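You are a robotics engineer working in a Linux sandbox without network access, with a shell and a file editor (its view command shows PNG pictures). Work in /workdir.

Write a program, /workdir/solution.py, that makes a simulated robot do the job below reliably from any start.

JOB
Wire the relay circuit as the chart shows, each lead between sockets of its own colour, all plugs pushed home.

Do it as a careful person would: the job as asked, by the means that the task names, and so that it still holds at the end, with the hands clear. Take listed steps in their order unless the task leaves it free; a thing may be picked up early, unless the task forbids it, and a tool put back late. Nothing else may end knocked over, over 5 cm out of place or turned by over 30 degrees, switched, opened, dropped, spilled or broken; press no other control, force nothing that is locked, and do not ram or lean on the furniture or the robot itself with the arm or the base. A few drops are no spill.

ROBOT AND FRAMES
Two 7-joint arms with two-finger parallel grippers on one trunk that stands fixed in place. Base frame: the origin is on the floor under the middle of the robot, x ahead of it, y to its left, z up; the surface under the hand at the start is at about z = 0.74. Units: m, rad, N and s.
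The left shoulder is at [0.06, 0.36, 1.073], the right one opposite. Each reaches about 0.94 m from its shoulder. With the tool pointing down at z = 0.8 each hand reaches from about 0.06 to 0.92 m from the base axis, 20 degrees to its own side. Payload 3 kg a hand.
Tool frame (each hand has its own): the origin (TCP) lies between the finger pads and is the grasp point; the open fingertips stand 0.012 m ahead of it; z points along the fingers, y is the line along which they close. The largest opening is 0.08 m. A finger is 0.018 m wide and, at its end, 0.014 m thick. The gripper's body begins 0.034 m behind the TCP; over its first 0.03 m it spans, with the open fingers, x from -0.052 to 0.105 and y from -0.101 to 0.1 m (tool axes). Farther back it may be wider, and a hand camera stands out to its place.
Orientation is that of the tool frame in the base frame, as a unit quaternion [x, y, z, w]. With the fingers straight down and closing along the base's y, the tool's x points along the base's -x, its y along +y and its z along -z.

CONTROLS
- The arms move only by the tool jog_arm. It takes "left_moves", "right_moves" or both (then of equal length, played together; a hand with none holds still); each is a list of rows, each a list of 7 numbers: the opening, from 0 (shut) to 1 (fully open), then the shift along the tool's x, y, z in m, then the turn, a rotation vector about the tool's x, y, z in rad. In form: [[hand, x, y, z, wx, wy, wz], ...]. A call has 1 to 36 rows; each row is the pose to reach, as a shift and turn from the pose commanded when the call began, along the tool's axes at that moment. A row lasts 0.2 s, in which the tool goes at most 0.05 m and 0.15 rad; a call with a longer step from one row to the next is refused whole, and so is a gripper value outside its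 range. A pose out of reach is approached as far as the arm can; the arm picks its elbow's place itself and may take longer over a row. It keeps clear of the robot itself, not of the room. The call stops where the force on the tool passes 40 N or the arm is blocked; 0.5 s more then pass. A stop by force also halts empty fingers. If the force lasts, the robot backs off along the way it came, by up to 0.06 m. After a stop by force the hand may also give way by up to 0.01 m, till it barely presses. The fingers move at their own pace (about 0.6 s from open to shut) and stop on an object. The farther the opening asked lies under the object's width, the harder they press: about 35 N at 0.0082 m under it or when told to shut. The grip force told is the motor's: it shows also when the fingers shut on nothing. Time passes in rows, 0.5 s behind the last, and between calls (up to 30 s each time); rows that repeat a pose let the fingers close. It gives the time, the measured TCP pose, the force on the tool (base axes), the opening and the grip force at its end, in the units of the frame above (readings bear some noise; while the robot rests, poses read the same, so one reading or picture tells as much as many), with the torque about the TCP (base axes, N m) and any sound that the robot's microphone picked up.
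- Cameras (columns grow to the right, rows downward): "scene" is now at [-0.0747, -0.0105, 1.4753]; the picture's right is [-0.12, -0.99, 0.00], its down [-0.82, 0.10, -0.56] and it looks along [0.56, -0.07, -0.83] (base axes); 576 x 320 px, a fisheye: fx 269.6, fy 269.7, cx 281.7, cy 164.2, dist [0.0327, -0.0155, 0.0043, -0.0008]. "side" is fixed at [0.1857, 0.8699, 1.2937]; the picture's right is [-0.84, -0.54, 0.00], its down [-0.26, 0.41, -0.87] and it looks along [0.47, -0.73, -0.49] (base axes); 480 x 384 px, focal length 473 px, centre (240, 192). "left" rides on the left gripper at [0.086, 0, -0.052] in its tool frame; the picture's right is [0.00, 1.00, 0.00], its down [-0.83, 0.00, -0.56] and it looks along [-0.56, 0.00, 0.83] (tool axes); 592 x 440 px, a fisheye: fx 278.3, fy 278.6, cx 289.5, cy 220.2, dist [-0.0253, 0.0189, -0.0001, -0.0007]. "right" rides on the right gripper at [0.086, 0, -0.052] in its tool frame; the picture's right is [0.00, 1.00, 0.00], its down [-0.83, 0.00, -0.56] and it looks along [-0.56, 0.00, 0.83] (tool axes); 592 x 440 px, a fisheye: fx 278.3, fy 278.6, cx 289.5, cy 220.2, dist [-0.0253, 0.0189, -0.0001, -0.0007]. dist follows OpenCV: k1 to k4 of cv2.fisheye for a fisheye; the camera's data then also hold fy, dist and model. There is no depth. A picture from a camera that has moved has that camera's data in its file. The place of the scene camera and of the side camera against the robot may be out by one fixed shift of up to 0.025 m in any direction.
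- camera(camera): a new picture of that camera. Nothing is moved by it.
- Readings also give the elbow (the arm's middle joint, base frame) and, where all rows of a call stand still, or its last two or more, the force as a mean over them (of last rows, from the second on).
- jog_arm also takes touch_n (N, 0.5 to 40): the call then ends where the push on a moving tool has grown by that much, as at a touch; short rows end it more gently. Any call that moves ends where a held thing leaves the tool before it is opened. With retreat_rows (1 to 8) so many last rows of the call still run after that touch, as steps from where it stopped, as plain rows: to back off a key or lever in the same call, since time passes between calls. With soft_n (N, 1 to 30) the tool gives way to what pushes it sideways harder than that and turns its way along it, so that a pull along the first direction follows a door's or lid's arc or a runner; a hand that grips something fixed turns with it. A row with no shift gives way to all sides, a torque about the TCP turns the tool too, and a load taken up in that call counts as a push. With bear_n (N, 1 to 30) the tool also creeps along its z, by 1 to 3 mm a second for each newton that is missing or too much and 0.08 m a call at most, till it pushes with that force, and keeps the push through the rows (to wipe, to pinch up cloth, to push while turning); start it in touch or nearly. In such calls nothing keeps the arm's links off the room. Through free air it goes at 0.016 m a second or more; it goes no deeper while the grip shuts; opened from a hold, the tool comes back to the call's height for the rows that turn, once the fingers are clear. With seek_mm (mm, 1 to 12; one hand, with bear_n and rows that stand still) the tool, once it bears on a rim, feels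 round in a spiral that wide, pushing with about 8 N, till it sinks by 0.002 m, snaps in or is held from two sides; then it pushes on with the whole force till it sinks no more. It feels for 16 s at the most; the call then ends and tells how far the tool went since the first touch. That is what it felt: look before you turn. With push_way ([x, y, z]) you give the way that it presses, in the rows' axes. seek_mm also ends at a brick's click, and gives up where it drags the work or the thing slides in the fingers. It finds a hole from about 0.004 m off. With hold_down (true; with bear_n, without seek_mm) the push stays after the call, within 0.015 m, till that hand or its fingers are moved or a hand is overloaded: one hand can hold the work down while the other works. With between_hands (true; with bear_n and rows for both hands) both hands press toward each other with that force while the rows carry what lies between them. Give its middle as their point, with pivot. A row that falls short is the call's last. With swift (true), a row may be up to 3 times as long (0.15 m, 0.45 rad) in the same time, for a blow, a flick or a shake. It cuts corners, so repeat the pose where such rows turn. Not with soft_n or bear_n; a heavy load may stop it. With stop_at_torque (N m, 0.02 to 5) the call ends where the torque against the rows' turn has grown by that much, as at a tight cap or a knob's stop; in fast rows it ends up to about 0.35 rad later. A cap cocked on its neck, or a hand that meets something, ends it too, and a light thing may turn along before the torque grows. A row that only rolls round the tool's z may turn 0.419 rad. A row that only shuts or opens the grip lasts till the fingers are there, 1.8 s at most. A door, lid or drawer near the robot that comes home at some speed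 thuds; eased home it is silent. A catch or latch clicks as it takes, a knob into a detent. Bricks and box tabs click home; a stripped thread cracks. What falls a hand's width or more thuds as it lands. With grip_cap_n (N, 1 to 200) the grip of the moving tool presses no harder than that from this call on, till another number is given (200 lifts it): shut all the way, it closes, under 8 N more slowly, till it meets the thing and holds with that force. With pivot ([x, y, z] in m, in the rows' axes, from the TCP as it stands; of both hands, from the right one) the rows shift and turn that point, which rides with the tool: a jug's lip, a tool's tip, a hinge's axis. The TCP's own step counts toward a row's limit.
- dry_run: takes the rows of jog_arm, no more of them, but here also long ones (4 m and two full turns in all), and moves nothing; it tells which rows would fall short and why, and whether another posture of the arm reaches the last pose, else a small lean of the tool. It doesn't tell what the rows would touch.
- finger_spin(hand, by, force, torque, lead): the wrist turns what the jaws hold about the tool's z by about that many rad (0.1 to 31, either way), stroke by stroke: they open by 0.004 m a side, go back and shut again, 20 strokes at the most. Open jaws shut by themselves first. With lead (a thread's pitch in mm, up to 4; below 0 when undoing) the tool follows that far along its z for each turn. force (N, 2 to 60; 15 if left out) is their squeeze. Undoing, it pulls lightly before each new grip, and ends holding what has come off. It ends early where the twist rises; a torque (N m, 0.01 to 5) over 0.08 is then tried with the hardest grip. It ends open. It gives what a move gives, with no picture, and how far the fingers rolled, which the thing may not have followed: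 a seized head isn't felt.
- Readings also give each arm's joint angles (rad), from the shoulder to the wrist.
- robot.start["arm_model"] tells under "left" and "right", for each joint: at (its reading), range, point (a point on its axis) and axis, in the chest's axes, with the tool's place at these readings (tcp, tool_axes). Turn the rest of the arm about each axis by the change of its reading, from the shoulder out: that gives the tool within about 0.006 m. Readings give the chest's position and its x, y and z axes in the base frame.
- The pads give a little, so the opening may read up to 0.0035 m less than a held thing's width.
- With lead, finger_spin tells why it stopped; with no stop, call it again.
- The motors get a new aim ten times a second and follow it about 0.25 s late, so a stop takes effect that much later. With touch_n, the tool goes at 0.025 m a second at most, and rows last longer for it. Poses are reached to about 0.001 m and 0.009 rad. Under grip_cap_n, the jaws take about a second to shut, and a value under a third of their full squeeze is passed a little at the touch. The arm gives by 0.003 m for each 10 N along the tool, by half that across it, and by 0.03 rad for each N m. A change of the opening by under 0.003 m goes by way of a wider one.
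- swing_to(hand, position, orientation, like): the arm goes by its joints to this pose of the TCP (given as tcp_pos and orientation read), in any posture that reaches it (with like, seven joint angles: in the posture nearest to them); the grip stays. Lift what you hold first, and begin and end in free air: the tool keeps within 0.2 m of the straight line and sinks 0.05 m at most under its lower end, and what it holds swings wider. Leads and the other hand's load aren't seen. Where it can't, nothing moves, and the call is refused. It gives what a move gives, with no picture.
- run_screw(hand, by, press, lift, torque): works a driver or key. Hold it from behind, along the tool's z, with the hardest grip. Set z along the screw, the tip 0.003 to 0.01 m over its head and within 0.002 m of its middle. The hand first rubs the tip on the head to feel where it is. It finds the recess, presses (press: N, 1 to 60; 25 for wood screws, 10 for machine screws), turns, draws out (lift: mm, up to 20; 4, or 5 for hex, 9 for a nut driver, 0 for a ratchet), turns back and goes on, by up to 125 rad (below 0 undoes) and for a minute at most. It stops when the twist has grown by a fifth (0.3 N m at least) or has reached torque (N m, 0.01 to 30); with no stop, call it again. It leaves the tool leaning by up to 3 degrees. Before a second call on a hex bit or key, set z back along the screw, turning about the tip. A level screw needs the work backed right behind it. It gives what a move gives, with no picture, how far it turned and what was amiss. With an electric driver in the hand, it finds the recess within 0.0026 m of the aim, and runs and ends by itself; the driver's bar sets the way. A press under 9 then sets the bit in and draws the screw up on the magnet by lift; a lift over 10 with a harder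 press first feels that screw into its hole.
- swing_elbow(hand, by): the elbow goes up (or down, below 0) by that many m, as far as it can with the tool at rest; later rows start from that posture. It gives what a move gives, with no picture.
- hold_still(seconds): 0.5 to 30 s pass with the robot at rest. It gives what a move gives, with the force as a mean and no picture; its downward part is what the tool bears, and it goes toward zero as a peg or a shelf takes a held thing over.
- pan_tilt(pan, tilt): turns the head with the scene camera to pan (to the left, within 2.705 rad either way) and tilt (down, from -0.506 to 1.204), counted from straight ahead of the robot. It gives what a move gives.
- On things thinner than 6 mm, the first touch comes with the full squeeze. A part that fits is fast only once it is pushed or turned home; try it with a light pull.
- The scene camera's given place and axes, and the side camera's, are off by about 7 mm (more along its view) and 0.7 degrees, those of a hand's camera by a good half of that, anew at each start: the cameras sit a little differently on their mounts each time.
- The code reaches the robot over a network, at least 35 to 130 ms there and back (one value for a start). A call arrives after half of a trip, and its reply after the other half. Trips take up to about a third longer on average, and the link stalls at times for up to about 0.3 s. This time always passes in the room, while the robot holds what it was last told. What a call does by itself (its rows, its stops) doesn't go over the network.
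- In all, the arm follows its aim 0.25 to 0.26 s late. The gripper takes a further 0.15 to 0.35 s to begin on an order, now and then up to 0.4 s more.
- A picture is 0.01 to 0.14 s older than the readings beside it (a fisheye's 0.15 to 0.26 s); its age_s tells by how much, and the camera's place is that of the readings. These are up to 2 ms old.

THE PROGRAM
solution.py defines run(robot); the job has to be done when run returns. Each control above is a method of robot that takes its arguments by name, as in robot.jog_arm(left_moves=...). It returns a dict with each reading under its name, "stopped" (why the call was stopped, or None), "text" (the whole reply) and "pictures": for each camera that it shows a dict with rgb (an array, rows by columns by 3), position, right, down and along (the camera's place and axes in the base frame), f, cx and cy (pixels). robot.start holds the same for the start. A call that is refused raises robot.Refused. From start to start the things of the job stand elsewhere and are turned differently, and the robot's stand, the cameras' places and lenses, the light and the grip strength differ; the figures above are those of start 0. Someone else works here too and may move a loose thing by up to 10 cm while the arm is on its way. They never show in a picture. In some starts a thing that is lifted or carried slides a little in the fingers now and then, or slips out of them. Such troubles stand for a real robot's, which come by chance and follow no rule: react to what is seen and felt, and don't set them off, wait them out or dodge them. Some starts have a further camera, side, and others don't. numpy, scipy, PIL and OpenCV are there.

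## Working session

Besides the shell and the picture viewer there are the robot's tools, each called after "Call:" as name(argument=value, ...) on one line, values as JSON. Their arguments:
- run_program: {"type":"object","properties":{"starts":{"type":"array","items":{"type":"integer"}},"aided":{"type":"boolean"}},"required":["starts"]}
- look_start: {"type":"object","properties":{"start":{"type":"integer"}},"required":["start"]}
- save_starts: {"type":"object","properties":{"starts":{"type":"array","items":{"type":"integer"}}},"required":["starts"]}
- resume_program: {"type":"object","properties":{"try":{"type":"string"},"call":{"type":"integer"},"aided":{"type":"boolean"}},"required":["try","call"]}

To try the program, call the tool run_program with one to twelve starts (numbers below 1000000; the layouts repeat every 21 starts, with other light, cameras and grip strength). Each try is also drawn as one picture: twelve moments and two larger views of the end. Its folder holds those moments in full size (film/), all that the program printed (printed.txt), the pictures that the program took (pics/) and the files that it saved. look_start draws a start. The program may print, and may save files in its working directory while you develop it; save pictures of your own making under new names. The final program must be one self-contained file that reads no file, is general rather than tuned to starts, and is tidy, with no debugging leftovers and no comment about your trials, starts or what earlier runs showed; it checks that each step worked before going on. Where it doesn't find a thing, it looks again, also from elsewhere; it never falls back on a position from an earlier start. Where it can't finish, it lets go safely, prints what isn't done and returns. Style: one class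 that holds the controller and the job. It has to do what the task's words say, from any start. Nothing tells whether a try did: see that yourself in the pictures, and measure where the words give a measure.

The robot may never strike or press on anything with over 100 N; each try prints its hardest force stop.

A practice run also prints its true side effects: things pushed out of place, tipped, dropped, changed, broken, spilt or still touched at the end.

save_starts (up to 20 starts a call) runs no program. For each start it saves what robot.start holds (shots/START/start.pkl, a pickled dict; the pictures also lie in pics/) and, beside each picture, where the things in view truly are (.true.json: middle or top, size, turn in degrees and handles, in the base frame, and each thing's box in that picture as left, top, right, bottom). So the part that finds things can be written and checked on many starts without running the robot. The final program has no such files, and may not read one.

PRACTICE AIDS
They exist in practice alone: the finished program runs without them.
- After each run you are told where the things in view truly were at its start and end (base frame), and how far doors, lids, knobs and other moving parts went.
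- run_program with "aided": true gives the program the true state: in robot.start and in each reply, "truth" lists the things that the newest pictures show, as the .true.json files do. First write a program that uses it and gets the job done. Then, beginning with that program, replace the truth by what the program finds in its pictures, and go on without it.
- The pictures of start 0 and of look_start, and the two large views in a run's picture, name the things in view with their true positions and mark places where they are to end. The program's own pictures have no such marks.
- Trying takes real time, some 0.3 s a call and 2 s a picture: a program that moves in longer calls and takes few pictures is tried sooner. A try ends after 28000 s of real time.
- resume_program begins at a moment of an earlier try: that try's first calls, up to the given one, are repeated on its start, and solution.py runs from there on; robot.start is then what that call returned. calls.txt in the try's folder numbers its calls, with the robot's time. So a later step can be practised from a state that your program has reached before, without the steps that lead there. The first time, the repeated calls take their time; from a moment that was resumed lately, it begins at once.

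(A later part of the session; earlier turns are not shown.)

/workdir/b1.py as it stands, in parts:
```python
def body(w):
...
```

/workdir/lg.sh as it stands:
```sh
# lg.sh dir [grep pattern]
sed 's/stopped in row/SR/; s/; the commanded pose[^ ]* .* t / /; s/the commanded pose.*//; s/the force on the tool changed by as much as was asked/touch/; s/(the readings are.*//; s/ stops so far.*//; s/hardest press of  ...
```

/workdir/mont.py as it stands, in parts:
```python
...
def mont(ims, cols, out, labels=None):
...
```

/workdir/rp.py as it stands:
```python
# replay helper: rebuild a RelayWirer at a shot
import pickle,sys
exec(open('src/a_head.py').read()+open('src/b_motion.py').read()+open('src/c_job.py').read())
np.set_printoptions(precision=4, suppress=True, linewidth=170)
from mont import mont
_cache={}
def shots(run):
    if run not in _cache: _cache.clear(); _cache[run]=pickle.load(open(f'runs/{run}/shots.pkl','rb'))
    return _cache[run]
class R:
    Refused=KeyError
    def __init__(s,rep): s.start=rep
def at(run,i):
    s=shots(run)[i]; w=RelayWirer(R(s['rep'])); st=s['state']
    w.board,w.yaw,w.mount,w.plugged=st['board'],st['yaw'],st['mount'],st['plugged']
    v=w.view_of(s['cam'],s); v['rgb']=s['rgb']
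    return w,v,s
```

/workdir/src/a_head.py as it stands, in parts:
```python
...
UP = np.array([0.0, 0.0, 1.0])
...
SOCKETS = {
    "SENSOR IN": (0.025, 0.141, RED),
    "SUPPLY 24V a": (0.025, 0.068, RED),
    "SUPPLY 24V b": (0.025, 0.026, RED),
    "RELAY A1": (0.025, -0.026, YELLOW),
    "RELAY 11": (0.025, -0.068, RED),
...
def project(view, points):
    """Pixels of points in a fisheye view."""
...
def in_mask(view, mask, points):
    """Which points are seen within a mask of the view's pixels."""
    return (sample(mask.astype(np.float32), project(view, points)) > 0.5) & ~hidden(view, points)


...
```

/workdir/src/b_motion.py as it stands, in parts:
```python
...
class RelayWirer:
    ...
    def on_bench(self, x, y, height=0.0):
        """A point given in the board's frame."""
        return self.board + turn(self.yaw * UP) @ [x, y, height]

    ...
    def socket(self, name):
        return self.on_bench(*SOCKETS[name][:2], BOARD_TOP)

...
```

```bash
cd /workdir && python3 - <<'EOF'
import re,glob,numpy as np
rows=[]
for f in sorted(glob.glob('runs/0[12][03679]_start*/log.txt')):
    if not re.search('013|016|017|019|020',f): continue
    fits=[];shot=None;prev=None
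    for l in open(f):
        m=re.search(r'shot (\d+) (\w+) measure_grip',l)
        if m: shot=m[1]
        m=re.match(r'FIT \[([^\]]*)\] (\S+) \[?(\d+)',l)
        if m: fits.append((round(float(m[2]),1),int(m[3])))
        if 'sits badly' in l or 'slipped' in l: fits=[]
        m=re.match(r'DEPTH \[([^\]]*)\] (\w+)',l)
        if m:
            d=[round(1000*float(x),1) for x in m[1].split()]
            if m[2]!='snap' or prev: print(f[5:-8],shot,fits,d,m[2])
            elif fits and fits[-1][0]>53: print('     ok',fits,d)
            prev=m[2]!='snap'; fits=[]
EOF
```

```text
013_start1 122 [(38.2, 26)] [0.2, -0.4, 2.6] None
013_start1 126 [(38.3, 15), (42.1, 27)] [-1.5, -0.6, 3.3] None
013_start1 128 [(38.4, 26)] [-0.0, -0.4, -0.8] snap
013_start14 92 [(37.8, 24)] [1.6, 1.0, 3.7] None
013_start14 96 [(41.2, 19), (41.0, 26)] [0.0, 0.4, 0.8] snap
     ok [(56.0, 28)] [-1.9, -0.3, -0.4]
     ok [(53.8, 27)] [-0.6, -0.3, -1.7]
013_start5 97 [(43.0, 27)] [-2.2, -0.5, 3.7] None
013_start5 99 [(39.3, 24)] [-0.4, -0.6, 0.2] snap
013_start5 131 [(33.9, 21), (42.4, 12), (25.1, 19)] [-1.0, -0.4, 5.5] None
013_start5 146 [(44.9, 27)] [-0.7, -0.3, -0.9] snap
     ok [(55.0, 27)] [-0.5, 0.2, -0.1]
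016_start30 49 [(55.0, 25)] [-0.8, 0.0, 8.4] None
016_start30 51 [(44.2, 23)] [-0.2, 0.3, 0.7] snap
016_start33 108 [(42.5, 27)] [1.2, 1.1, 3.2] None
016_start33 112 [(42.7, 19), (43.1, 28)] [-0.1, 0.5, 3.2] None
016_start33 114 [(42.7, 28)] [2.1, 1.1, 2.5] None
016_start33 123 [(44.2, 24)] [-0.7, 0.9, 1.8] None
016_start33 127 [(42.4, 20), (42.4, 27)] [0.9, 0.4, -0.1] snap
016_start34 66 [(47.4, 27)] [-2.7, 0.4, 1.8] None
016_start34 68 [(45.7, 23)] [-1.3, -0.0, 2.2] None
016_start34 70 [(44.9, 28)] [-1.2, 0.3, -0.7] snap
     ok [(53.5, 27)] [0.6, -0.1, 0.1]
     ok [(54.3, 22)] [-0.5, 0.4, -0.7]
016_start36 97 [(50.3, 24)] [0.2, -0.1, 7.2] None
016_start36 103 [(64.8, 9), (44.6, 21), (62.5, 15)] [-1.1, -5.4, 12.5] None
016_start36 113 [(43.0, 22)] [-0.5, 0.2, -0.5] snap
016_start37 80 [(40.3, 29)] [0.8, 0.0, 2.3] None
016_start37 82 [(40.1, 25)] [0.6, -0.2, 0.0] snap
016_start38 34 [(50.8, 24)] [-2.2, 0.3, 6.0] None
016_start38 38 [(43.8, 20), (45.5, 22)] [1.1, -0.0, -0.0] snap
016_start38 105 [(46.7, 29)] [1.6, 1.0, 4.0] None
016_start38 107 [(48.9, 27)] [1.5, 0.6, 0.7] snap
016_start39 56 [(38.7, 27)] [-1.0, 0.8, 1.6] None
016_start39 58 [(37.2, 22)] [-2.8, 0.8, 1.8] None
016_start39 60 [(32.3, 28)] [0.6, 0.9, 1.6] None
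016_start39 69 [(44.5, 27)] [1.6, 0.4, 2.7] None
016_start39 71 [(49.5, 25)] [1.4, 0.3, 1.7] None
016_start39 73 [(53.8, 27)] [-3.4, -0.0, 3.3] None
016_start39 82 [(44.5, 26)] [1.7, -0.0, 2.9] None
016_start39 84 [(49.2, 26)] [1.6, 0.7, 3.5] None
016_start39 86 [(52.6, 28)] [-2.5, 0.6, 2.9] None
016_start39 95 [(44.9, 26)] [1.5, 0.4, 2.7] None
016_start39 97 [(49.6, 25)] [1.7, 0.6, 2.7] None
016_start39 99 [(52.7, 28)] [-2.2, 0.4, 2.7] None
016_start39 108 [(45.3, 28)] [-1.2, 0.8, 2.1] None
016_start39 110 [(43.2, 27)] [-0.5, 0.8, 2.4] None
016_start39 112 [(42.2, 29)] [2.3, 0.5, 2.0] None
016_start39 121 [(45.2, 26)] [-0.6, 1.5, 1.4] None
016_start39 123 [(45.8, 25)] [-1.3, 0.5, 2.3] None
016_start39 125 [(41.5, 29)] [-1.0, 0.1, 1.7] None
017_start42 93 [(51.3, 26)] [-0.7, -0.3, 16.9] None
017_start42 103 [(45.5, 14), (52.4, 13), (53.5, 25), (45.0, 25)] [-0.3, 1.0, 0.3] snap
017_start48 25 [(46.2, 27)] [1.7, -0.7, 3.7] None
017_start48 27 [(49.3, 25)] [1.4, 0.4, 0.2] snap
017_start53 153 [(28.0, 21), (49.6, 11), (27.9, 25)] [1.1, 1.1, 3.3] None
017_start53 157 [(39.8, 11), (26.8, 24)] [1.2, -0.3, -0.0] snap
017_start54 116 [(46.3, 21), (43.9, 17), (43.9, 26)] [-2.6, -0.7, 2.2] None
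017_start54 120 [(52.2, 15), (38.9, 27)] [-0.5, -0.5, 0.4] snap
017_start56 113 [(40.3, 26)] [0.0, 1.5, 1.3] None
017_start56 117 [(41.8, 21), (41.0, 27)] [-0.4, 0.2, -0.2] snap
017_start60 84 [(44.7, 28)] [-0.2, 0.8, 2.0] None
017_start60 86 [(46.3, 25)] [-1.1, -0.2, -0.5] snap
     ok [(53.9, 25)] [-0.9, -0.9, -0.3]
     ok [(53.8, 24)] [-0.5, -0.1, -0.3]
     ok [(54.5, 25)] [-0.7, 0.2, 0.9]
020_start44 94 [(57.9, 17), (55.5, 20), (58.1, 22)] [0.5, 0.5, 2.1] None
020_start44 152 [(48.9, 27)] [0.3, 0.1, -0.8] snap
020_start46 49 [(42.7, 27)] [1.0, 1.1, 2.5] None
020_start46 51 [(44.1, 24)] [-0.4, 1.4, 2.3] None
020_start46 53 [(45.6, 29)] [-0.2, 0.1, -0.1] snap
020_start47 52 [(42.9, 26)] [-1.5, -0.4, 2.0] None
020_start47 54 [(43.0, 23)] [-0.8, 0.0, -0.6] snap
     ok [(54.2, 24)] [-0.1, 0.3, 0.3]
     ok [(53.4, 28)] [-0.9, 0.3, -0.9]
020_start51 100 [(45.4, 28)] [2.8, -0.1, 4.3] None
020_start51 102 [(49.4, 26)] [0.4, 0.0, 0.7] snap
     ok [(54.7, 24)] [-2.0, -0.5, -0.4]
020_start59 44 [(43.4, 27)] [-1.5, -0.7, 3.8] None
020_start59 46 [(40.3, 24)] [-0.5, -0.6, 0.2] snap
020_start59 66 [(55.5, 26)] [1.1, -0.3, 5.3] None
020_start59 70 [(55.9, 20), (56.0, 28)] [0.7, -0.4, 4.1] None
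020_start59 80 [(40.2, 27)] [0.4, -0.7, 0.2] snap
020_start61 56 [(44.3, 25)] [2.2, 0.8, 4.6] None
020_start61 60 [(47.4, 21), (48.1, 25)] [0.7, 0.5, 0.7] snap
```

```bash
cd /workdir && sh lg.sh runs/021_start43 "inspect|no plug" 90 | tail -8; python3 - <<'EOF'
from rp import *
S=shots('021_start43')
idx=[i for i,s in enumerate(S) if s['tag'].endswith('inspect')][-4:]
ims=[];body=np.linspace(0.01, 0.03, 11)[:, None] * UP
for i in idx:
    w,v,s=at('021_start43',i); v['screens']=[]
    print(i,[round(in_mask(v,v['masks'][SOCKETS[n][2]],w.socket(n)+body).mean(),1) for n in SOCKETS])
    u=project(v,w.on_bench(0.01,0,0.08)).round().astype(int)
    im=np.ascontiguousarray(v['rgb'][:,:,::-1]).copy()
    for p in project(v,w.socket('RELAY 11')+body[[0,-1]]): cv2.circle(im,tuple(p.round().astype(int).tolist()),1,(0,255,0),-1)
    im=im[max(0,u[1]-90):u[1]+90,u[0]-150:u[0]+150]
    ims.append(cv2.rotate(cv2.resize(im,(900,540),interpolation=cv2.INTER_CUBIC),cv2.ROTATE_180))
mont(ims,2,'v/a.png',[str(i) for i in idx])
EOF
```

```text
   [717] shot 142 left look_from/inspect
   [959] shot 188 left look_from/inspect
   [963] shot 189 left look_from/inspect
   [1116] shot 223 left look_from/inspect
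   [1120] shot 224 left look_from/inspect
   [1123] shot 225 left look_from/inspect
   [1126] shot 226 left look_from/inspect
RELAY A2 to SUPPLY 0V a: no plug stands in RELAY 11
223 [np.float64(0.5), np.float64(1.0), np.float64(0.4), np.float64(0.6), np.float64(0.6), np.float64(1.0), np.float64(1.0), np.float64(1.0), np.float64(1.0), np.float64(1.0), np.float64(1.0), np.float64(1.0)]
224 [np.float64(1.0), np.float64(1.0), np.float64(0.7), np.float64(1.0), np.float64(0.5), np.float64(0.6), np.float64(1.0), np.float64(1.0), np.float64(1.0), np.float64(1.0), np.float64(1.0), np.float64(1.0)]
225 [np.float64(1.0), np.float64(1.0), np.float64(0.6), np.float64(1.0), np.float64(0.6), np.float64(1.0), np.float64(1.0), np.float64(1.0), np.float64(1.0), np.float64(1.0), np.float64(1.0), np.float64(1.0)]
226 [np.float64(0.0), np.float64(1.0), np.float64(1.0), np.float64(0.9), np.float64(0.0), np.float64(1.0), np.float64(1.0), np.float64(1.0), np.float64(1.0), np.float64(1.0), np.float64(1.0), np.float64(1.0)]
```

View /workdir/v/a.png

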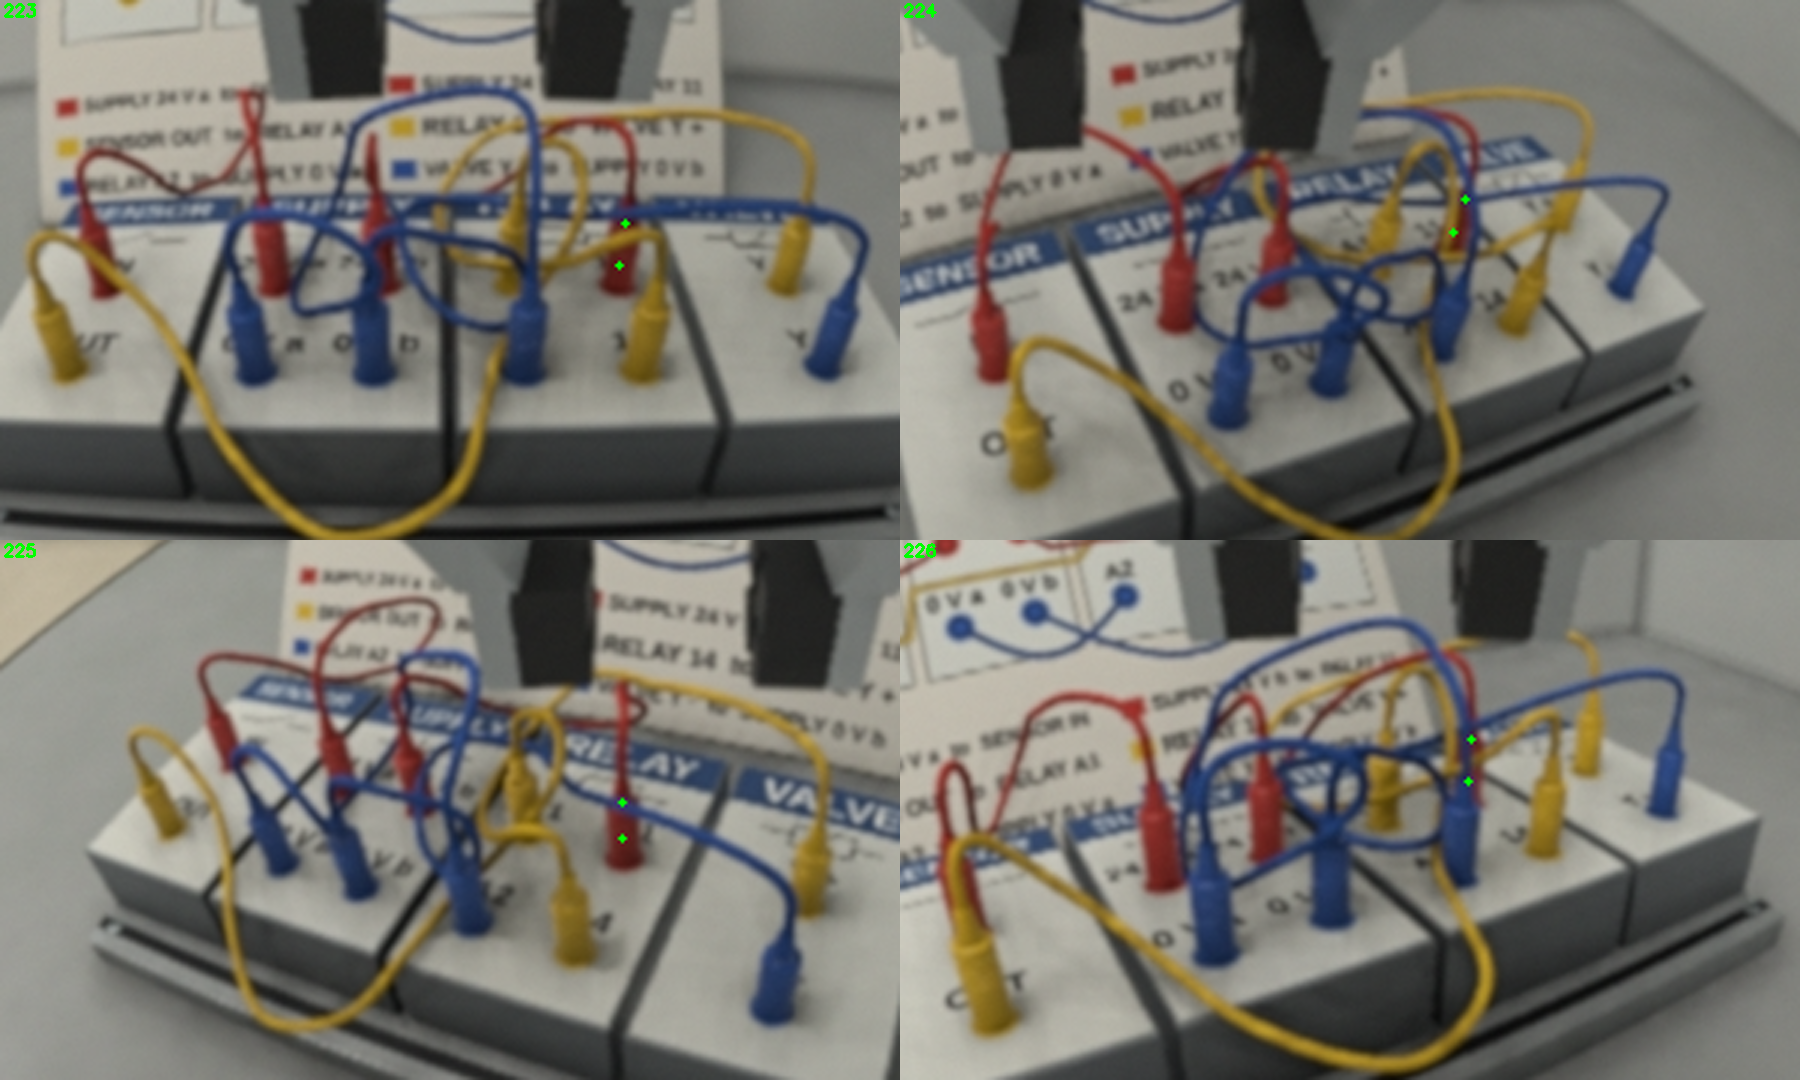

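```bash
cd /workdir && for s in 43 50; do echo == $s; sh lg.sh runs/021_start$s . 200 | grep -v shot | grep -B5 -A1 "passed its limit" | sed 's/^   //' | cut -c1-190; done
```

```text
== 43
[143] drape t=291.7 R7 [0.7662, -0.0218, 0.9396] F[-0.1, 0.1, -1.1] op12.3 elb-0.07 q[1.4, 1.3, -1.1, 0.1, -0.3]  
[144] drape t=293.3 R5 [0.6684, 0.0463, 0.9191] F[-0.5, 0.7, 1.2] op12.3 elb-0.04 q[1.7, 1.3, -1.2, 0.3, -0.2]  
[145] plug_in t=294.5 R3 [0.6675, 0.0471, 0.8517] F[0.1, -1.2, 0.3] op12.3 elb-0.04 q[1.7, 1.5, -1.1, 0.3, -0.2]  
[146] sweep t=295.6 R3 [0.6684, 0.0452, 0.8348] F[0.9, 0.3, -0.6] op12.3 elb-0.04 q[1.7, 1.5, -1.1, 0.4, -0.2]  
[147] sweep t=303.4 R36 [0.6404, 0.0205, 0.8339] F[0.1, -0.3, -0.4] op12.3 elb-0.04 q[1.7, 1.5, -1.1, 0.4, -0.3]  
[148] sweep t=307.9 R25 [0.6719, 0.0472, 0.8381] F[-1.3, -0.5, -3.6] op12.3 elb-0.04 q[1.6, 1.5, -1.1, 0.4, -0.2] SR 20: the force on the tool passed its limit at 40 N 
[149] sweep t=309.5 R5 [0.6682, 0.0458, 0.8654] F[-0.5, 0.3, -0.4] op12.3 elb-0.04 q[1.7, 1.5, -1.1, 0.4, -0.2]  
[150] push_home t=310.6 R3 [0.6676, 0.0473, 0.8356] F[1.2, 0.6, 1.5] op12.3 elb-0.04 q[1.7, 1.5, -1.1, 0.4, -0.2]  
[151] settle t=311.4 R1 [0.6677, 0.0461, 0.8353] F[-0.3, -0.3, 0.1] op12.3 elb-0.04 q[1.7, 1.5, -1.1, 0.4, -0.2]  
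[152] push_home t=312.6 R3 [0.6675, 0.0474, 0.8332] F[-0.58, 0.36, 4.94] op12.3 elb-0.04 q[1.6, 1.5, -1.1, 0.4, -0.2] SR 3: the force on the tool passed its limit at 40 N 
DEPTH [-0.0001  0.0012  0.0165] None
== 50
[1544] settle t=3358.8 R1 [0.6045, 0.0377, 0.8381] F[19.3, -12.7, 9.4] op11.9 elb-0.04 q[1.7, 1.2, -1.1, 0.0, -0.2]  
[1545] settle t=3359.5 R1 [0.6032, 0.038, 0.8383] F[20.9, -13.4, 9.3] op11.9 elb-0.04 q[1.7, 1.2, -1.1, 0.0, -0.2]  
[1546] push_home t=3367.1 R3 [0.6285, 0.0281, 0.8355] F[6.25, -4.95, 8.08] op11.9 elb-0.04 q[1.6, 1.2, -1.0, 0.1, -0.2]   the right tool went since the first touch:[0.0254, -0.0094, -0.0029]
DEPTH [ 0.0249 -0.0098  0.0166] None
[1547] plug_in t=3369.1 R7 [0.6284, 0.0277, 0.862] F[0.9, -1.1, -0.4] op11.9 elb-0.05 q[1.7, 1.2, -1.1, 0.1, -0.2]  
[1548] plug_in t=3371.6 R5 [0.5788, 0.023, 0.9123] F[8.8, -3.3, -1.0] op11.9 elb-0.07 q[1.8, 1.0, -1.1, -0.1, -0.2] SR 5: the force on the tool passed its limit at 49 N 
RELAY A2 to SUPPLY 0V a: the right hand didn't get through: SR 5: the force on the tool passed its limit at 49 N 
[1549] set_down t=3373.8 R21 [0.5858, -0.0005, 0.934] F[11.7, -1.6, -4.7] op11.9 elb-0.11 q[1.7, 0.8, -1.1, -0.2, -0.2] SR 3: the force on the tool passed its limit at 57 N 
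[1550] grip t=3376.8 R1 [0.5878, -0.0005, 0.9332] F[0.92, 0.23, -0.4] op21.1 elb-0.11 q[1.7, 0.8, -1.1, -0.2, -0.2]   right hand out of reach, approached as far as the arm can:row 1 (row 1: 
```

```bash
cd /workdir && ls && wc -l src/* && cat src/a_head.py
```

```text
__pycache__
a1.py
a2.py
a3.py
an.py
b1.py
ba.pkl
boards.pkl
ch.py
crop.py
ds.pkl
ds.py
ds2.py
ds3.py
e1.py
e10.py
e11.py
e2.py
e3.py
e4.py
e5.py
e6.py
e7.py
e8.py
e9.py
ed.py
el.py
gcl.py
ge.py
geo.py
hv.py
ih.py
lg.sh
lib0.py
ls.py
mk.sh
mont.py
mv.py
off.py
old
per0.py
pics
pr.sh
rp.py
rs.py
runs
sb.sh
shots
side.pkl
side.py
slack.py
slack2.py
solution.py
src
start0
sv.py
t1.py
t2.py
t3.py
t4.py
t5.py
top.py
tr.py
v
x.py
  460 src/a_head.py
  279 src/b_motion.py
  522 src/c_job.py
   28 src/dev.py
 1289 total
"""Wires the relay trainer with its six banana leads.

A lead is lifted by one plug and laid out in front of the board with its pins toward the
robot. Each plug is then gripped with the hand leaning back by some 45 degrees, so that it points
down when the hand leans forward by as much. Both hand cameras measure how it sits in the
fingers before it is set on its socket and pushed home.

A hand pose is [x, y, z, yaw, tilt, roll] in the base frame: yaw turns about the vertical, a
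positive tilt leans the fingertips away from the hand camera's side, and roll leans them
sideways. A plug's pose is the middle of its body's front face and the direction of its pin.
"""
import itertools
from collections import Counter, namedtuple
from contextlib import suppress

import cv2
import numpy as np
from scipy import ndimage
from scipy.optimize import least_squares
from scipy.spatial import cKDTree
from scipy.spatial.transform import Rotation

RED, YELLOW, BLUE = range(3)
COLOUR_NAMES = ("red", "yellow", "blue")
SIDE = {"left": 1, "right": -1}
OTHER = {"left": "right", "right": "left"}
UP = np.array([0.0, 0.0, 1.0])

# The board's frame has its origin on the bench under the middle of the sockets, x toward the
# chart and y toward the sensor module.
SOCKETS = {
    "SENSOR IN": (0.025, 0.141, RED),
    "SUPPLY 24V a": (0.025, 0.068, RED),
    "SUPPLY 24V b": (0.025, 0.026, RED),
    "RELAY A1": (0.025, -0.026, YELLOW),
    "RELAY 11": (0.025, -0.068, RED),
    "VALVE Y+": (0.025, -0.141, YELLOW),
    "SENSOR OUT": (-0.025, 0.141, YELLOW),
    "SUPPLY 0V a": (-0.025, 0.068, BLUE),
    "SUPPLY 0V b": (-0.025, 0.026, BLUE),
    "RELAY A2": (-0.025, -0.026, BLUE),
    "RELAY 14": (-0.025, -0.068, YELLOW),
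    "VALVE Y-": (-0.025, -0.141, BLUE),
}
# The chart's six connections, ordered so that no plug in the front row stands under the
# gripper while it works on the back row.
WIRING = (
    ("RELAY 11", "SUPPLY 24V b"),
    ("SUPPLY 24V a", "SENSOR IN"),
    ("RELAY A1", "SENSOR OUT"),
    ("VALVE Y+", "RELAY 14"),
    ("VALVE Y-", "SUPPLY 0V b"),
    ("RELAY A2", "SUPPLY 0V a"),
)
BENCH_Z = 0.74
BOARD_TOP = 0.06
RING_RADIUS = 0.008
MODULES = np.array([(-0.057, -0.189, 0.0), (0.098, 0.189, BOARD_TOP)])
BASE_PLATE = np.array([(-0.078, -0.193, 0.0), (0.118, 0.193, 0.02)])
CHART = np.array([(0.16, -0.33, 0.0), (0.40, 0.33, 0.28)])
WALL = np.array([(-1.0, -1.0, 0.0), (1.0, -0.60, 1.0)])
BENCH = np.array([(-0.42, -0.59, -1.0), (0.30, 0.62, 1.0)])
LANE = np.array([(-0.42, -0.22, -1.0), (-0.06, 0.22, 1.0)])
STANDING_PLUG = np.array([(-0.007, -0.007, 0.0), (0.007, 0.007, 0.045)])

PLUG_RADIUS, PLUG_BODY, PIN_RADIUS, PIN = 0.0065, 0.030, 0.002, 0.016
LEAD_DROP = 0.42  # how far the free plug hangs below a held one
SPAN = 0.32  # between the two plugs of a lead that is nearly taut

# The gripper as boxes in the tool frame.
PALM = ((-0.024, -0.101, -0.10), (0.024, 0.101, -0.034))
HAND_PARTS = (
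    PALM,
    ((-0.052, -0.025, -0.09), (-0.024, 0.025, -0.048)),
    ((0.076, -0.016, -0.083), (0.112, 0.016, -0.048)),
    ((-0.045, -0.045, -0.24), (0.045, 0.045, -0.11)),
)
FINGER_WIDTH, FINGER_THICKNESS, FINGERTIP = 0.018, 0.014, 0.012
CAMERA_PLACE, CAMERA_PITCH = np.array([0.086, 0.0, -0.052]), np.radians(34.3)
FULL_OPENING, PICK_OPENING, NARROW_OPENING = 0.08, 0.026, 0.021
HOVER = 0.07
SHOULDER = np.array([0.06, 0.36, 1.073])
POSTURE = (0.0, -0.1, 0.0, 2.3, 0.0, 1.1, 0.0)  # joint angles with the elbow above the shoulder
EASY_TILT = np.radians(-15)  # keeps the wrist well bent
SLANT = np.radians(47)
ASKEW = np.radians(5)  # how far from upright a pin may be pushed in
PATIENCE = 10  # setbacks with one connection before the job is given up

Plug = namedtuple("Plug", "colour front pin score view bend", defaults=[1])
Hold = namedtuple("Hold", "back opening slanted", defaults=[False])  # back: from the plug's face to the TCP
Grasp = namedtuple("Grasp", "hand pose hold plug cost")
Seat = namedtuple("Seat", "pose joints grasp")

SLANTED_HOLDS = (Hold(0.023, PICK_OPENING, True), Hold(0.023, NARROW_OPENING, True))
MIDDLE_HOLDS = (Hold(0.016, PICK_OPENING), Hold(0.016, NARROW_OPENING))
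PIN_HOLD = Hold(-0.0115, 0.012)
CARRYING_HOLDS = (*MIDDLE_HOLDS, Hold(0.022, NARROW_OPENING), PIN_HOLD)

# Paths in mm from a socket, in the board's axes, along which a pin ploughs cables away from it.
# They pass between the rows, clear of the plugs in the sockets next to it.
FURROWS = (
    ((0, 0), (-27, 12), (-27, 45), (-27, 12), (0, 0), (-27, -12), (-27, -45), (-27, -12), (0, 0), (20, 0), (0, 0)),
    ((22, -10), (-27, 12), (-60, 60), (-27, 12), (0, 0)),
    ((22, 10), (-27, -12), (-60, -60), (-27, -12), (0, 0)),
)


def unit(v):
    return v / np.linalg.norm(v, axis=-1, keepdims=True)


def turn(vector):
    return Rotation.from_rotvec(vector).as_matrix()


def heading(yaw):
    return np.array([np.cos(yaw), np.sin(yaw), 0.0])


def wrapped(angle):
    return (angle + np.pi) % (2 * np.pi) - np.pi


def posed(position, yaw=0.0, tilt=0.0, roll=0.0):
    return np.r_[position, yaw, tilt, roll]


def tool_axes(pose):
    return Rotation.from_euler("ZXY", [pose[3], pose[5], np.pi - pose[4]]).as_matrix()


def approach(pose):
    """The way out of a grasp at this pose: up, leaning with the hand's roll."""
    return turn(pose[5] * heading(pose[3])) @ UP


def shifted(pose, by):
    return pose + np.r_[by, 0, 0, 0]


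def aimed(target, distance, yaw, pitch):
    """The hand pose from which its camera looks at target, pitch away from straight down."""
    eye = target - distance * (np.sin(pitch) * heading(yaw) - np.cos(pitch) * UP)
    pose = posed(eye, yaw, pitch - CAMERA_PITCH)
    return shifted(pose, -tool_axes(pose) @ CAMERA_PLACE)


def box_points(box, spacing=1.0):
    ticks = [np.linspace(a, b, 2 + int((b - a) / spacing)) for a, b in zip(*box)]
    return np.array(list(itertools.product(*ticks)))


def box_distance(points, box):
    """Signed distance from a box, negative inside."""
    out = np.maximum(box[0] - points, points - box[1])
    return np.linalg.norm(np.maximum(out, 0), axis=-1) + np.minimum(out.max(-1), 0)


def finger_box(side, opening):
    ys = sorted((side * opening / 2, side * (opening / 2 + FINGER_THICKNESS)))
    return (-FINGER_WIDTH / 2, ys[0], PALM[1][2]), (FINGER_WIDTH / 2, ys[1], FINGERTIP)


def fingertips(opening):
    """Points on the ends of both fingers, in the tool frame."""
    return np.array([(x, side * (opening / 2 + y), FINGERTIP) for side in (1, -1)
                     for x in np.linspace(-0.5, 0.5, 7) * FINGER_WIDTH
                     for y in np.linspace(0, FINGER_THICKNESS, 6)])


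def resting(pose, opening):
    """The pose, moved along its approach till the fingertips rest on the bench."""
    lowest = pose[2] + (fingertips(opening) @ tool_axes(pose)[2]).min()
    return shifted(pose, (BENCH_Z - lowest) / np.cos(pose[5]) * approach(pose))


def lean_of(pin):
    """The hand's tilt at which a pin, given in the tool frame, points straight down."""
    return np.arctan2(pin[0], pin[2])


def tilt_over(name, pin):
    """The tilt that brings a held pin nearest to upright with the palm and the camera clear of the board."""
    return np.clip(lean_of(pin), *np.radians([28, 52 if SOCKETS[name][0] > 0 else 58]))


def sits_well(name, front, pin):
    """Tells if a plug held like this can go home in a socket with the hand clear of the board."""
    return abs(tilt_over(name, pin) - lean_of(pin)) < ASKEW and 0.016 < front @ pin < 0.031


def project(view, points):
    """Pixels of points in a fisheye view."""
    q = (points - view["eye"]) @ view["axes"]
    radius = np.hypot(q[..., 0], q[..., 1]) + 1e-12
    angle = np.arctan2(radius, q[..., 2])
    bent = angle * np.polyval(view["lens"], angle ** 2)
    return q[..., :2] * (bent / radius)[..., None] * view["focal"] + view["centre"]


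def rays(view, pixels):
    """Directions of the rays through pixels of a fisheye view."""
    xy = (pixels - view["centre"]) / view["focal"]
    bent = angle = np.linalg.norm(xy, axis=-1, keepdims=True) + 1e-12
    for _ in range(6):
        angle = bent / np.polyval(view["lens"], angle ** 2)
    return np.concatenate([xy * np.sin(angle) / bent, np.cos(angle)], -1) @ view["axes"].T


def on_level(view, pixels, z):
    """Where the rays through pixels meet the level z; far away if they don't."""
    ways = rays(view, pixels)
    return view["eye"] + ways * (z - view["eye"][2]) / np.minimum(ways[..., 2:], -1e-3)


def hidden(view, points):
    """Which points lie behind one of the view's screens, each a box in a frame of its own."""
    behind = np.zeros(points.shape[:-1], bool)
    for origin, axes, (low, high) in view["screens"]:
        eye, ways = (view["eye"] - origin) @ axes, (points - view["eye"]) @ axes + 1e-12
        a, b = (low - eye) / ways, (high - eye) / ways
        enter, leave = np.minimum(a, b).max(-1), np.maximum(a, b).min(-1)
        behind |= (enter < leave) & (enter < 1) & (leave > 0)
    return behind


def sample(image, pixels):
    return ndimage.map_coordinates(image, [pixels[..., 1], pixels[..., 0]], order=1)


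def pixels_of(mask):
    return np.argwhere(mask)[:, ::-1].astype(float)


def colour_maps(rgb):
    """How red, yellow and blue each pixel is, and masks of the three colours."""
    image = rgb.astype(np.float32)
    lit = image[::4, ::4].reshape(-1, 3)
    lit = lit[(lit.min(1) > 35) & (lit.max(1) < 250)]
    image /= np.median(lit / lit.mean(1, keepdims=True), axis=0)
    r, g, b = cv2.split(cv2.GaussianBlur(image, (0, 0), 0.6))
    chroma = np.stack([r - np.maximum(g, b), np.minimum(r, g) - b, b - np.maximum(r, g)])
    strength = chroma / (np.maximum(np.maximum(r, g), b) + 12)
    limit = np.array([0.24, 0.24, 0.17])[:, None, None]
    return chroma, (strength > limit) & (chroma == chroma.max(0))


def plug_match(view, colour, fronts, pins):
    """How well each plug pose agrees with a view, from -1 to 1; hidden parts count as 0."""
    evidence = 2.0 * view["masks"][colour] - 1
    across = unit(np.cross(pins, fronts - view["eye"]))
    body = np.linspace(-0.027, -0.003, 7)
    regions = (
        (0.36, body, (-0.004, 0.0, 0.004)),
        (-0.22, body, (-0.0095, 0.0095)),
        (-0.14, (0.007, 0.011), (-0.004, 0.0, 0.004)),
        (0.16, (-0.033, -0.037, -0.041, -0.045), (0.0,)),
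        (-0.12, (-0.037, -0.041), (-0.0062, 0.0062)),
    )
    score = 0
    for weight, along, aside in regions:
        s, t = np.array(list(itertools.product(along, aside))).T[..., None]
        points = fronts[:, None] + s * pins[:, None] + t * across[:, None]
        score = score + weight * (sample(evidence, project(view, points)) * ~hidden(view, points)).mean(1)
    return score


def in_mask(view, mask, points):
    """Which points are seen within a mask of the view's pixels."""
    return (sample(mask.astype(np.float32), project(view, points)) > 0.5) & ~hidden(view, points)


def is_plug(plug):
    """Tells a whole plug from one cut by the picture's edge, and from cables that cross or run together."""
    view, sight = plug.view, unit(plug.front - plug.view["eye"])
    across = unit(np.cross(plug.pin, sight))
    body = (plug.front - np.linspace(0.003, 0.027, 9)[:, None, None] * plug.pin
            + np.linspace(-0.005, 0.005, 7)[:, None] * across)
    ahead = PLUG_RADIUS * abs(plug.pin @ sight) + np.array([0.003, 0.006])
    beside_pin = (plug.front + ahead[:, None, None, None] * np.cross(sight, across)
                  + np.outer([1, -1], np.linspace(0, 0.012, 13))[..., None] * across)
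    own, others = view["masks"][plug.colour], view["others"][plug.colour]
    forked = in_mask(view, own, beside_pin).any(-1).all()
    whole = in_mask(view, own, body).mean() > 0.65 and in_mask(view, np.maximum(own, others), body).mean() > 0.94
    in_picture = sample(view["lit"], project(view, plug.front[None] + PIN / 2 * plug.pin))[0] > 0.5
    return whole and in_picture and not forked


def lying_plugs(view, colour, z, allowed):
    """The plugs of a colour that lie on the level z, at places that allowed() accepts."""
    depth = cv2.distanceTransform(view["masks"][colour].astype(np.uint8), cv2.DIST_L2, 5)
    ridge = (depth > 1.5) & (depth > ndimage.maximum_filter(depth, 3) - 0.6)
    points = on_level(view, pixels_of(ridge), z)
    radius = depth[ridge] * np.linalg.norm(points - view["eye"], axis=1) / view["focal"][0]
    points = points[(radius > 0.0038) & (radius < 0.012) & allowed(points) & ~hidden(view, points)]
    points = points[np.unique(np.round(points / 0.003), axis=0, return_index=True)[1]]
    ways = np.array([heading(yaw) for yaw in np.radians(np.arange(0, 360, 15))])
    middles, pins = np.repeat(points, len(ways), 0), np.tile(ways, (len(points), 1))
    scores = plug_match(view, colour, middles + PLUG_BODY / 2 * pins, pins)
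    nudges = np.array(list(itertools.product(np.linspace(-3, 3, 5), (-1, 0, 1), np.linspace(-8, 8, 5))))
    plugs = []
    while len(scores) and scores.max() > 0.55:
        middle, pin = middles[scores.argmax()], pins[scores.argmax()]
        aside = np.cross(UP, pin)
        turned = unit(pin + np.radians(nudges[:, 2:]) * aside)
        fronts = middle + 0.001 * nudges[:, :2] @ [pin, aside] + PLUG_BODY / 2 * turned
        fine = plug_match(view, colour, fronts, turned)
        best = np.argsort(fine)[-5:]
        plugs.append(Plug(colour, fronts[best].mean(0), unit(turned[best].mean(0)), fine.max(), view))
        scores[plug_distance(middles, plugs[-1]) < 0.010] = -1
    return [plug for plug in plugs if plug.score > 0.66 and is_plug(plug)]


def mark_pin(plug):
    """Adds a plug's colourless pin to its view's map of what a finger can't be set down on."""
    view = plug.view
    ends = project(view, plug.front + np.outer([0.003, PIN - 0.003], plug.pin))
    width = 0.007 * view["focal"][0] / np.linalg.norm(plug.front - view["eye"])
    cv2.line(view["litter"], *(tuple(end) for end in np.round(ends).astype(int).tolist()), 1.0, round(width))


def cover(view, mask, points):
    """The share of these places on the bench that a mask of the view covers."""
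    return sample(mask, project(view, points * (1, 1, 0) + (BENCH_Z + 0.005) * UP)).mean()


def plug_middle(plug):
    return plug.front - PLUG_BODY / 2 * plug.pin


def bend_of(plug, plugs):
    """The way a lead bends from this plug to its partner, seen from the pin: 1 to the left, -1 to the right."""
    gaps = [other.front - plug.front for other in plugs if other.colour == plug.colour and other is not plug]
    gap = min(gaps, key=np.linalg.norm, default=UP)
    return -1 if np.linalg.norm(gap) < 0.2 and gap @ np.cross(plug.pin, UP) < 0 else 1


def plug_distance(points, plug):
    """The points' distance from the axis of a plug's body and strain relief."""
    along = np.clip((points - plug.front) @ plug.pin, -0.04, 0)
    return np.linalg.norm(points - plug.front - along[..., None] * plug.pin, axis=-1)


def plug_outline(eye, front, pin):
    """Points on the outline of a plug's coloured part as seen from eye, with outward ways."""
    sight = unit(front - PLUG_BODY / 2 * pin - eye)
    across = unit(np.cross(pin, sight))
    onward = unit(np.cross(sight, across))
    bulge = np.cross(across, pin)
    points, outward = [], []
    for side in (across, -across):
        flank = [(s, PLUG_RADIUS) for s in np.linspace(0.002, 0.028, 10)]
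        for s, radius in flank + [(0.033, 0.0032), (0.036, 0.0028), (0.039, 0.0024)]:
            points.append(front - s * pin + radius * side)
            outward.append(side)
        for rim, sign, offsets in ((front, 1, (0.0032, 0.004, 0.0048)),
                                   (front - PLUG_BODY * pin, -1, (0.0048, 0.0054))):
            toward = np.sign(pin @ (rim - eye)) * -np.sign(bulge @ sight) * sign
            for t in offsets:
                points.append(rim + t * side + toward * np.sqrt(PLUG_RADIUS ** 2 - t * t) * bulge)
                outward.append(sign * onward)
    return np.array(points), np.array(outward)


def outline_edges(view, colour, front, pin, reach):
    """For each outline point: the colour edge near it, the edge's normal, and if it was found."""
    points, outward = plug_outline(view["eye"], front, pin)
    steps = np.linspace(-1, 1, 41)
    span = reach + 0.001
    lines = project(view, points[:, None] + span * steps[:, None] * outward[:, None])
    slope = -ndimage.gaussian_filter1d(sample(view["chroma"][colour], lines), 2, order=1)
    best = np.argmax(slope * np.exp(-steps ** 2), axis=1)
    rows = np.arange(len(points))
    peak = slope[rows, best]
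    weights = np.clip(slope - 0.6 * peak[:, None], 0, None) * (abs(np.arange(41) - best[:, None]) < 8)
    edges = (lines * weights[..., None]).sum(1) / (weights.sum(1)[:, None] + 1e-9)
    normals = unit(lines[:, -1] - lines[:, 0])
    mask = view["masks"][colour].astype(np.float32)
    found = ((peak > 0) & (abs(steps[best]) * span < reach)
             & (sample(mask, edges - 1.5 * normals) > 0.5) & (sample(mask, edges + 3.5 * normals) < 0.5)
             & ~hidden(view, points + 0.001 * outward) & ~hidden(view, points - 0.001 * outward))
    return edges, normals, found


def fit_plug(views, colour, front, pin, normal, leeway):
    """Fits a plug's outline to the views' colour edges.

    The plug lies near the plane with this normal. leeway says how far it may be off along its
    pin, across it, out of the plane (m), and turned in and out of the plane (rad). Returns its
    pose and the number of outline points that fit in each view.
    """
    basis = np.array([pin, np.cross(normal, pin), normal])

    def moved(x):
        x = x * leeway
        swung = unit(pin + x[3:] @ basis[1:])
        return front + x[:3] @ basis + (swung - pin) * PLUG_BODY / 2, swung

    def misses(x, edges):
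        return [((project(view, plug_outline(view["eye"], *moved(x))[0]) - at) * normals).sum(1)[found]
                for view, (at, normals, found) in zip(views, edges)]

    x = np.zeros(5)
    for reach in (0.003, 0.002, 0.0015):
        edges = [outline_edges(view, colour, *moved(x), reach) for view in views]
        x = least_squares(lambda x: np.concatenate(misses(x, edges) + [0.5 * x]), x,
                          loss="soft_l1", f_scale=0.6, max_nfev=12).x
    return *moved(x), [int((abs(miss) < 1.3).sum()) for miss in misses(x, edges)]


def ring_blobs(view, z):
    """Places and colours of the socket-sized patches on the level z."""
    blobs = []
    for colour, mask in enumerate(view["masks"]):
        labels, _ = ndimage.label(ndimage.binary_fill_holes(mask))
        for index, window in enumerate(ndimage.find_objects(labels), 1):
            pixels = pixels_of(labels[window] == index) + (window[1].start, window[0].start)
            if 8 < len(pixels) < 3000:
                patch = on_level(view, pixels, z)[:, :2]
                narrow, wide = 4 * np.sqrt(abs(np.linalg.eigvalsh(np.cov(patch.T))))
                if narrow > 0.009 and wide < 0.024:
                    blobs.append((*patch.mean(0), colour))
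    return np.array(blobs).reshape(-1, 3)


def match_sockets(blobs):
    """The place and yaw of the socket pattern that fits the blobs best, and how many fit."""
    model = np.array(list(SOCKETS.values()))
    pairs = np.argwhere(model[:, None, 2] == blobs[None, :, 2])
    best = (None, 0.0, 0.0)
    for (a, i), (b, j) in itertools.combinations(pairs, 2):
        known, seen = complex(*(model[b] - model[a])[:2]), complex(*(blobs[j] - blobs[i])[:2])
        if abs(known) < 0.08 or abs(abs(known) - abs(seen)) > 0.008:
            continue
        yaw = np.angle(seen / known)
        turned = model[:, :2] @ turn(yaw * UP)[:2, :2].T
        place = blobs[i, :2] - turned[a]
        gaps = np.linalg.norm((turned + place)[:, None] - blobs[None, :, :2], axis=2)
        gaps += model[:, None, 2] != blobs[None, :, 2]
        score = np.clip(1 - (gaps.min(1) / 0.008) ** 2, 0, 1).sum()
        if score > best[2]:
            best = (place, yaw, score)
    return best


def ring_centre(view, colour, guess):
    """The pixel of a socket ring's middle near guess, or None if the ring isn't seen whole."""
    step = 0.0004
    ticks = np.arange(-40, 41) * step
    grid = guess + np.stack([*np.meshgrid(ticks, ticks), np.zeros((81, 81))], -1)
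    patch = sample(view["chroma"][colour], project(view, grid))
    level = np.percentile(patch, 93)
    labels, _ = ndimage.label(ndimage.binary_fill_holes(patch > level / 2))
    disc = grid[labels == labels[40, 40]]
    if level < 15 or not labels[40, 40] or len(disc) < 100:
        return None
    radii = 2 * np.sqrt(abs(np.linalg.eigvalsh(np.cov(disc[:, :2].T))))
    if abs(radii - RING_RADIUS).max() > 0.0009:
        return None
    return project(view, disc.mean(0))
```

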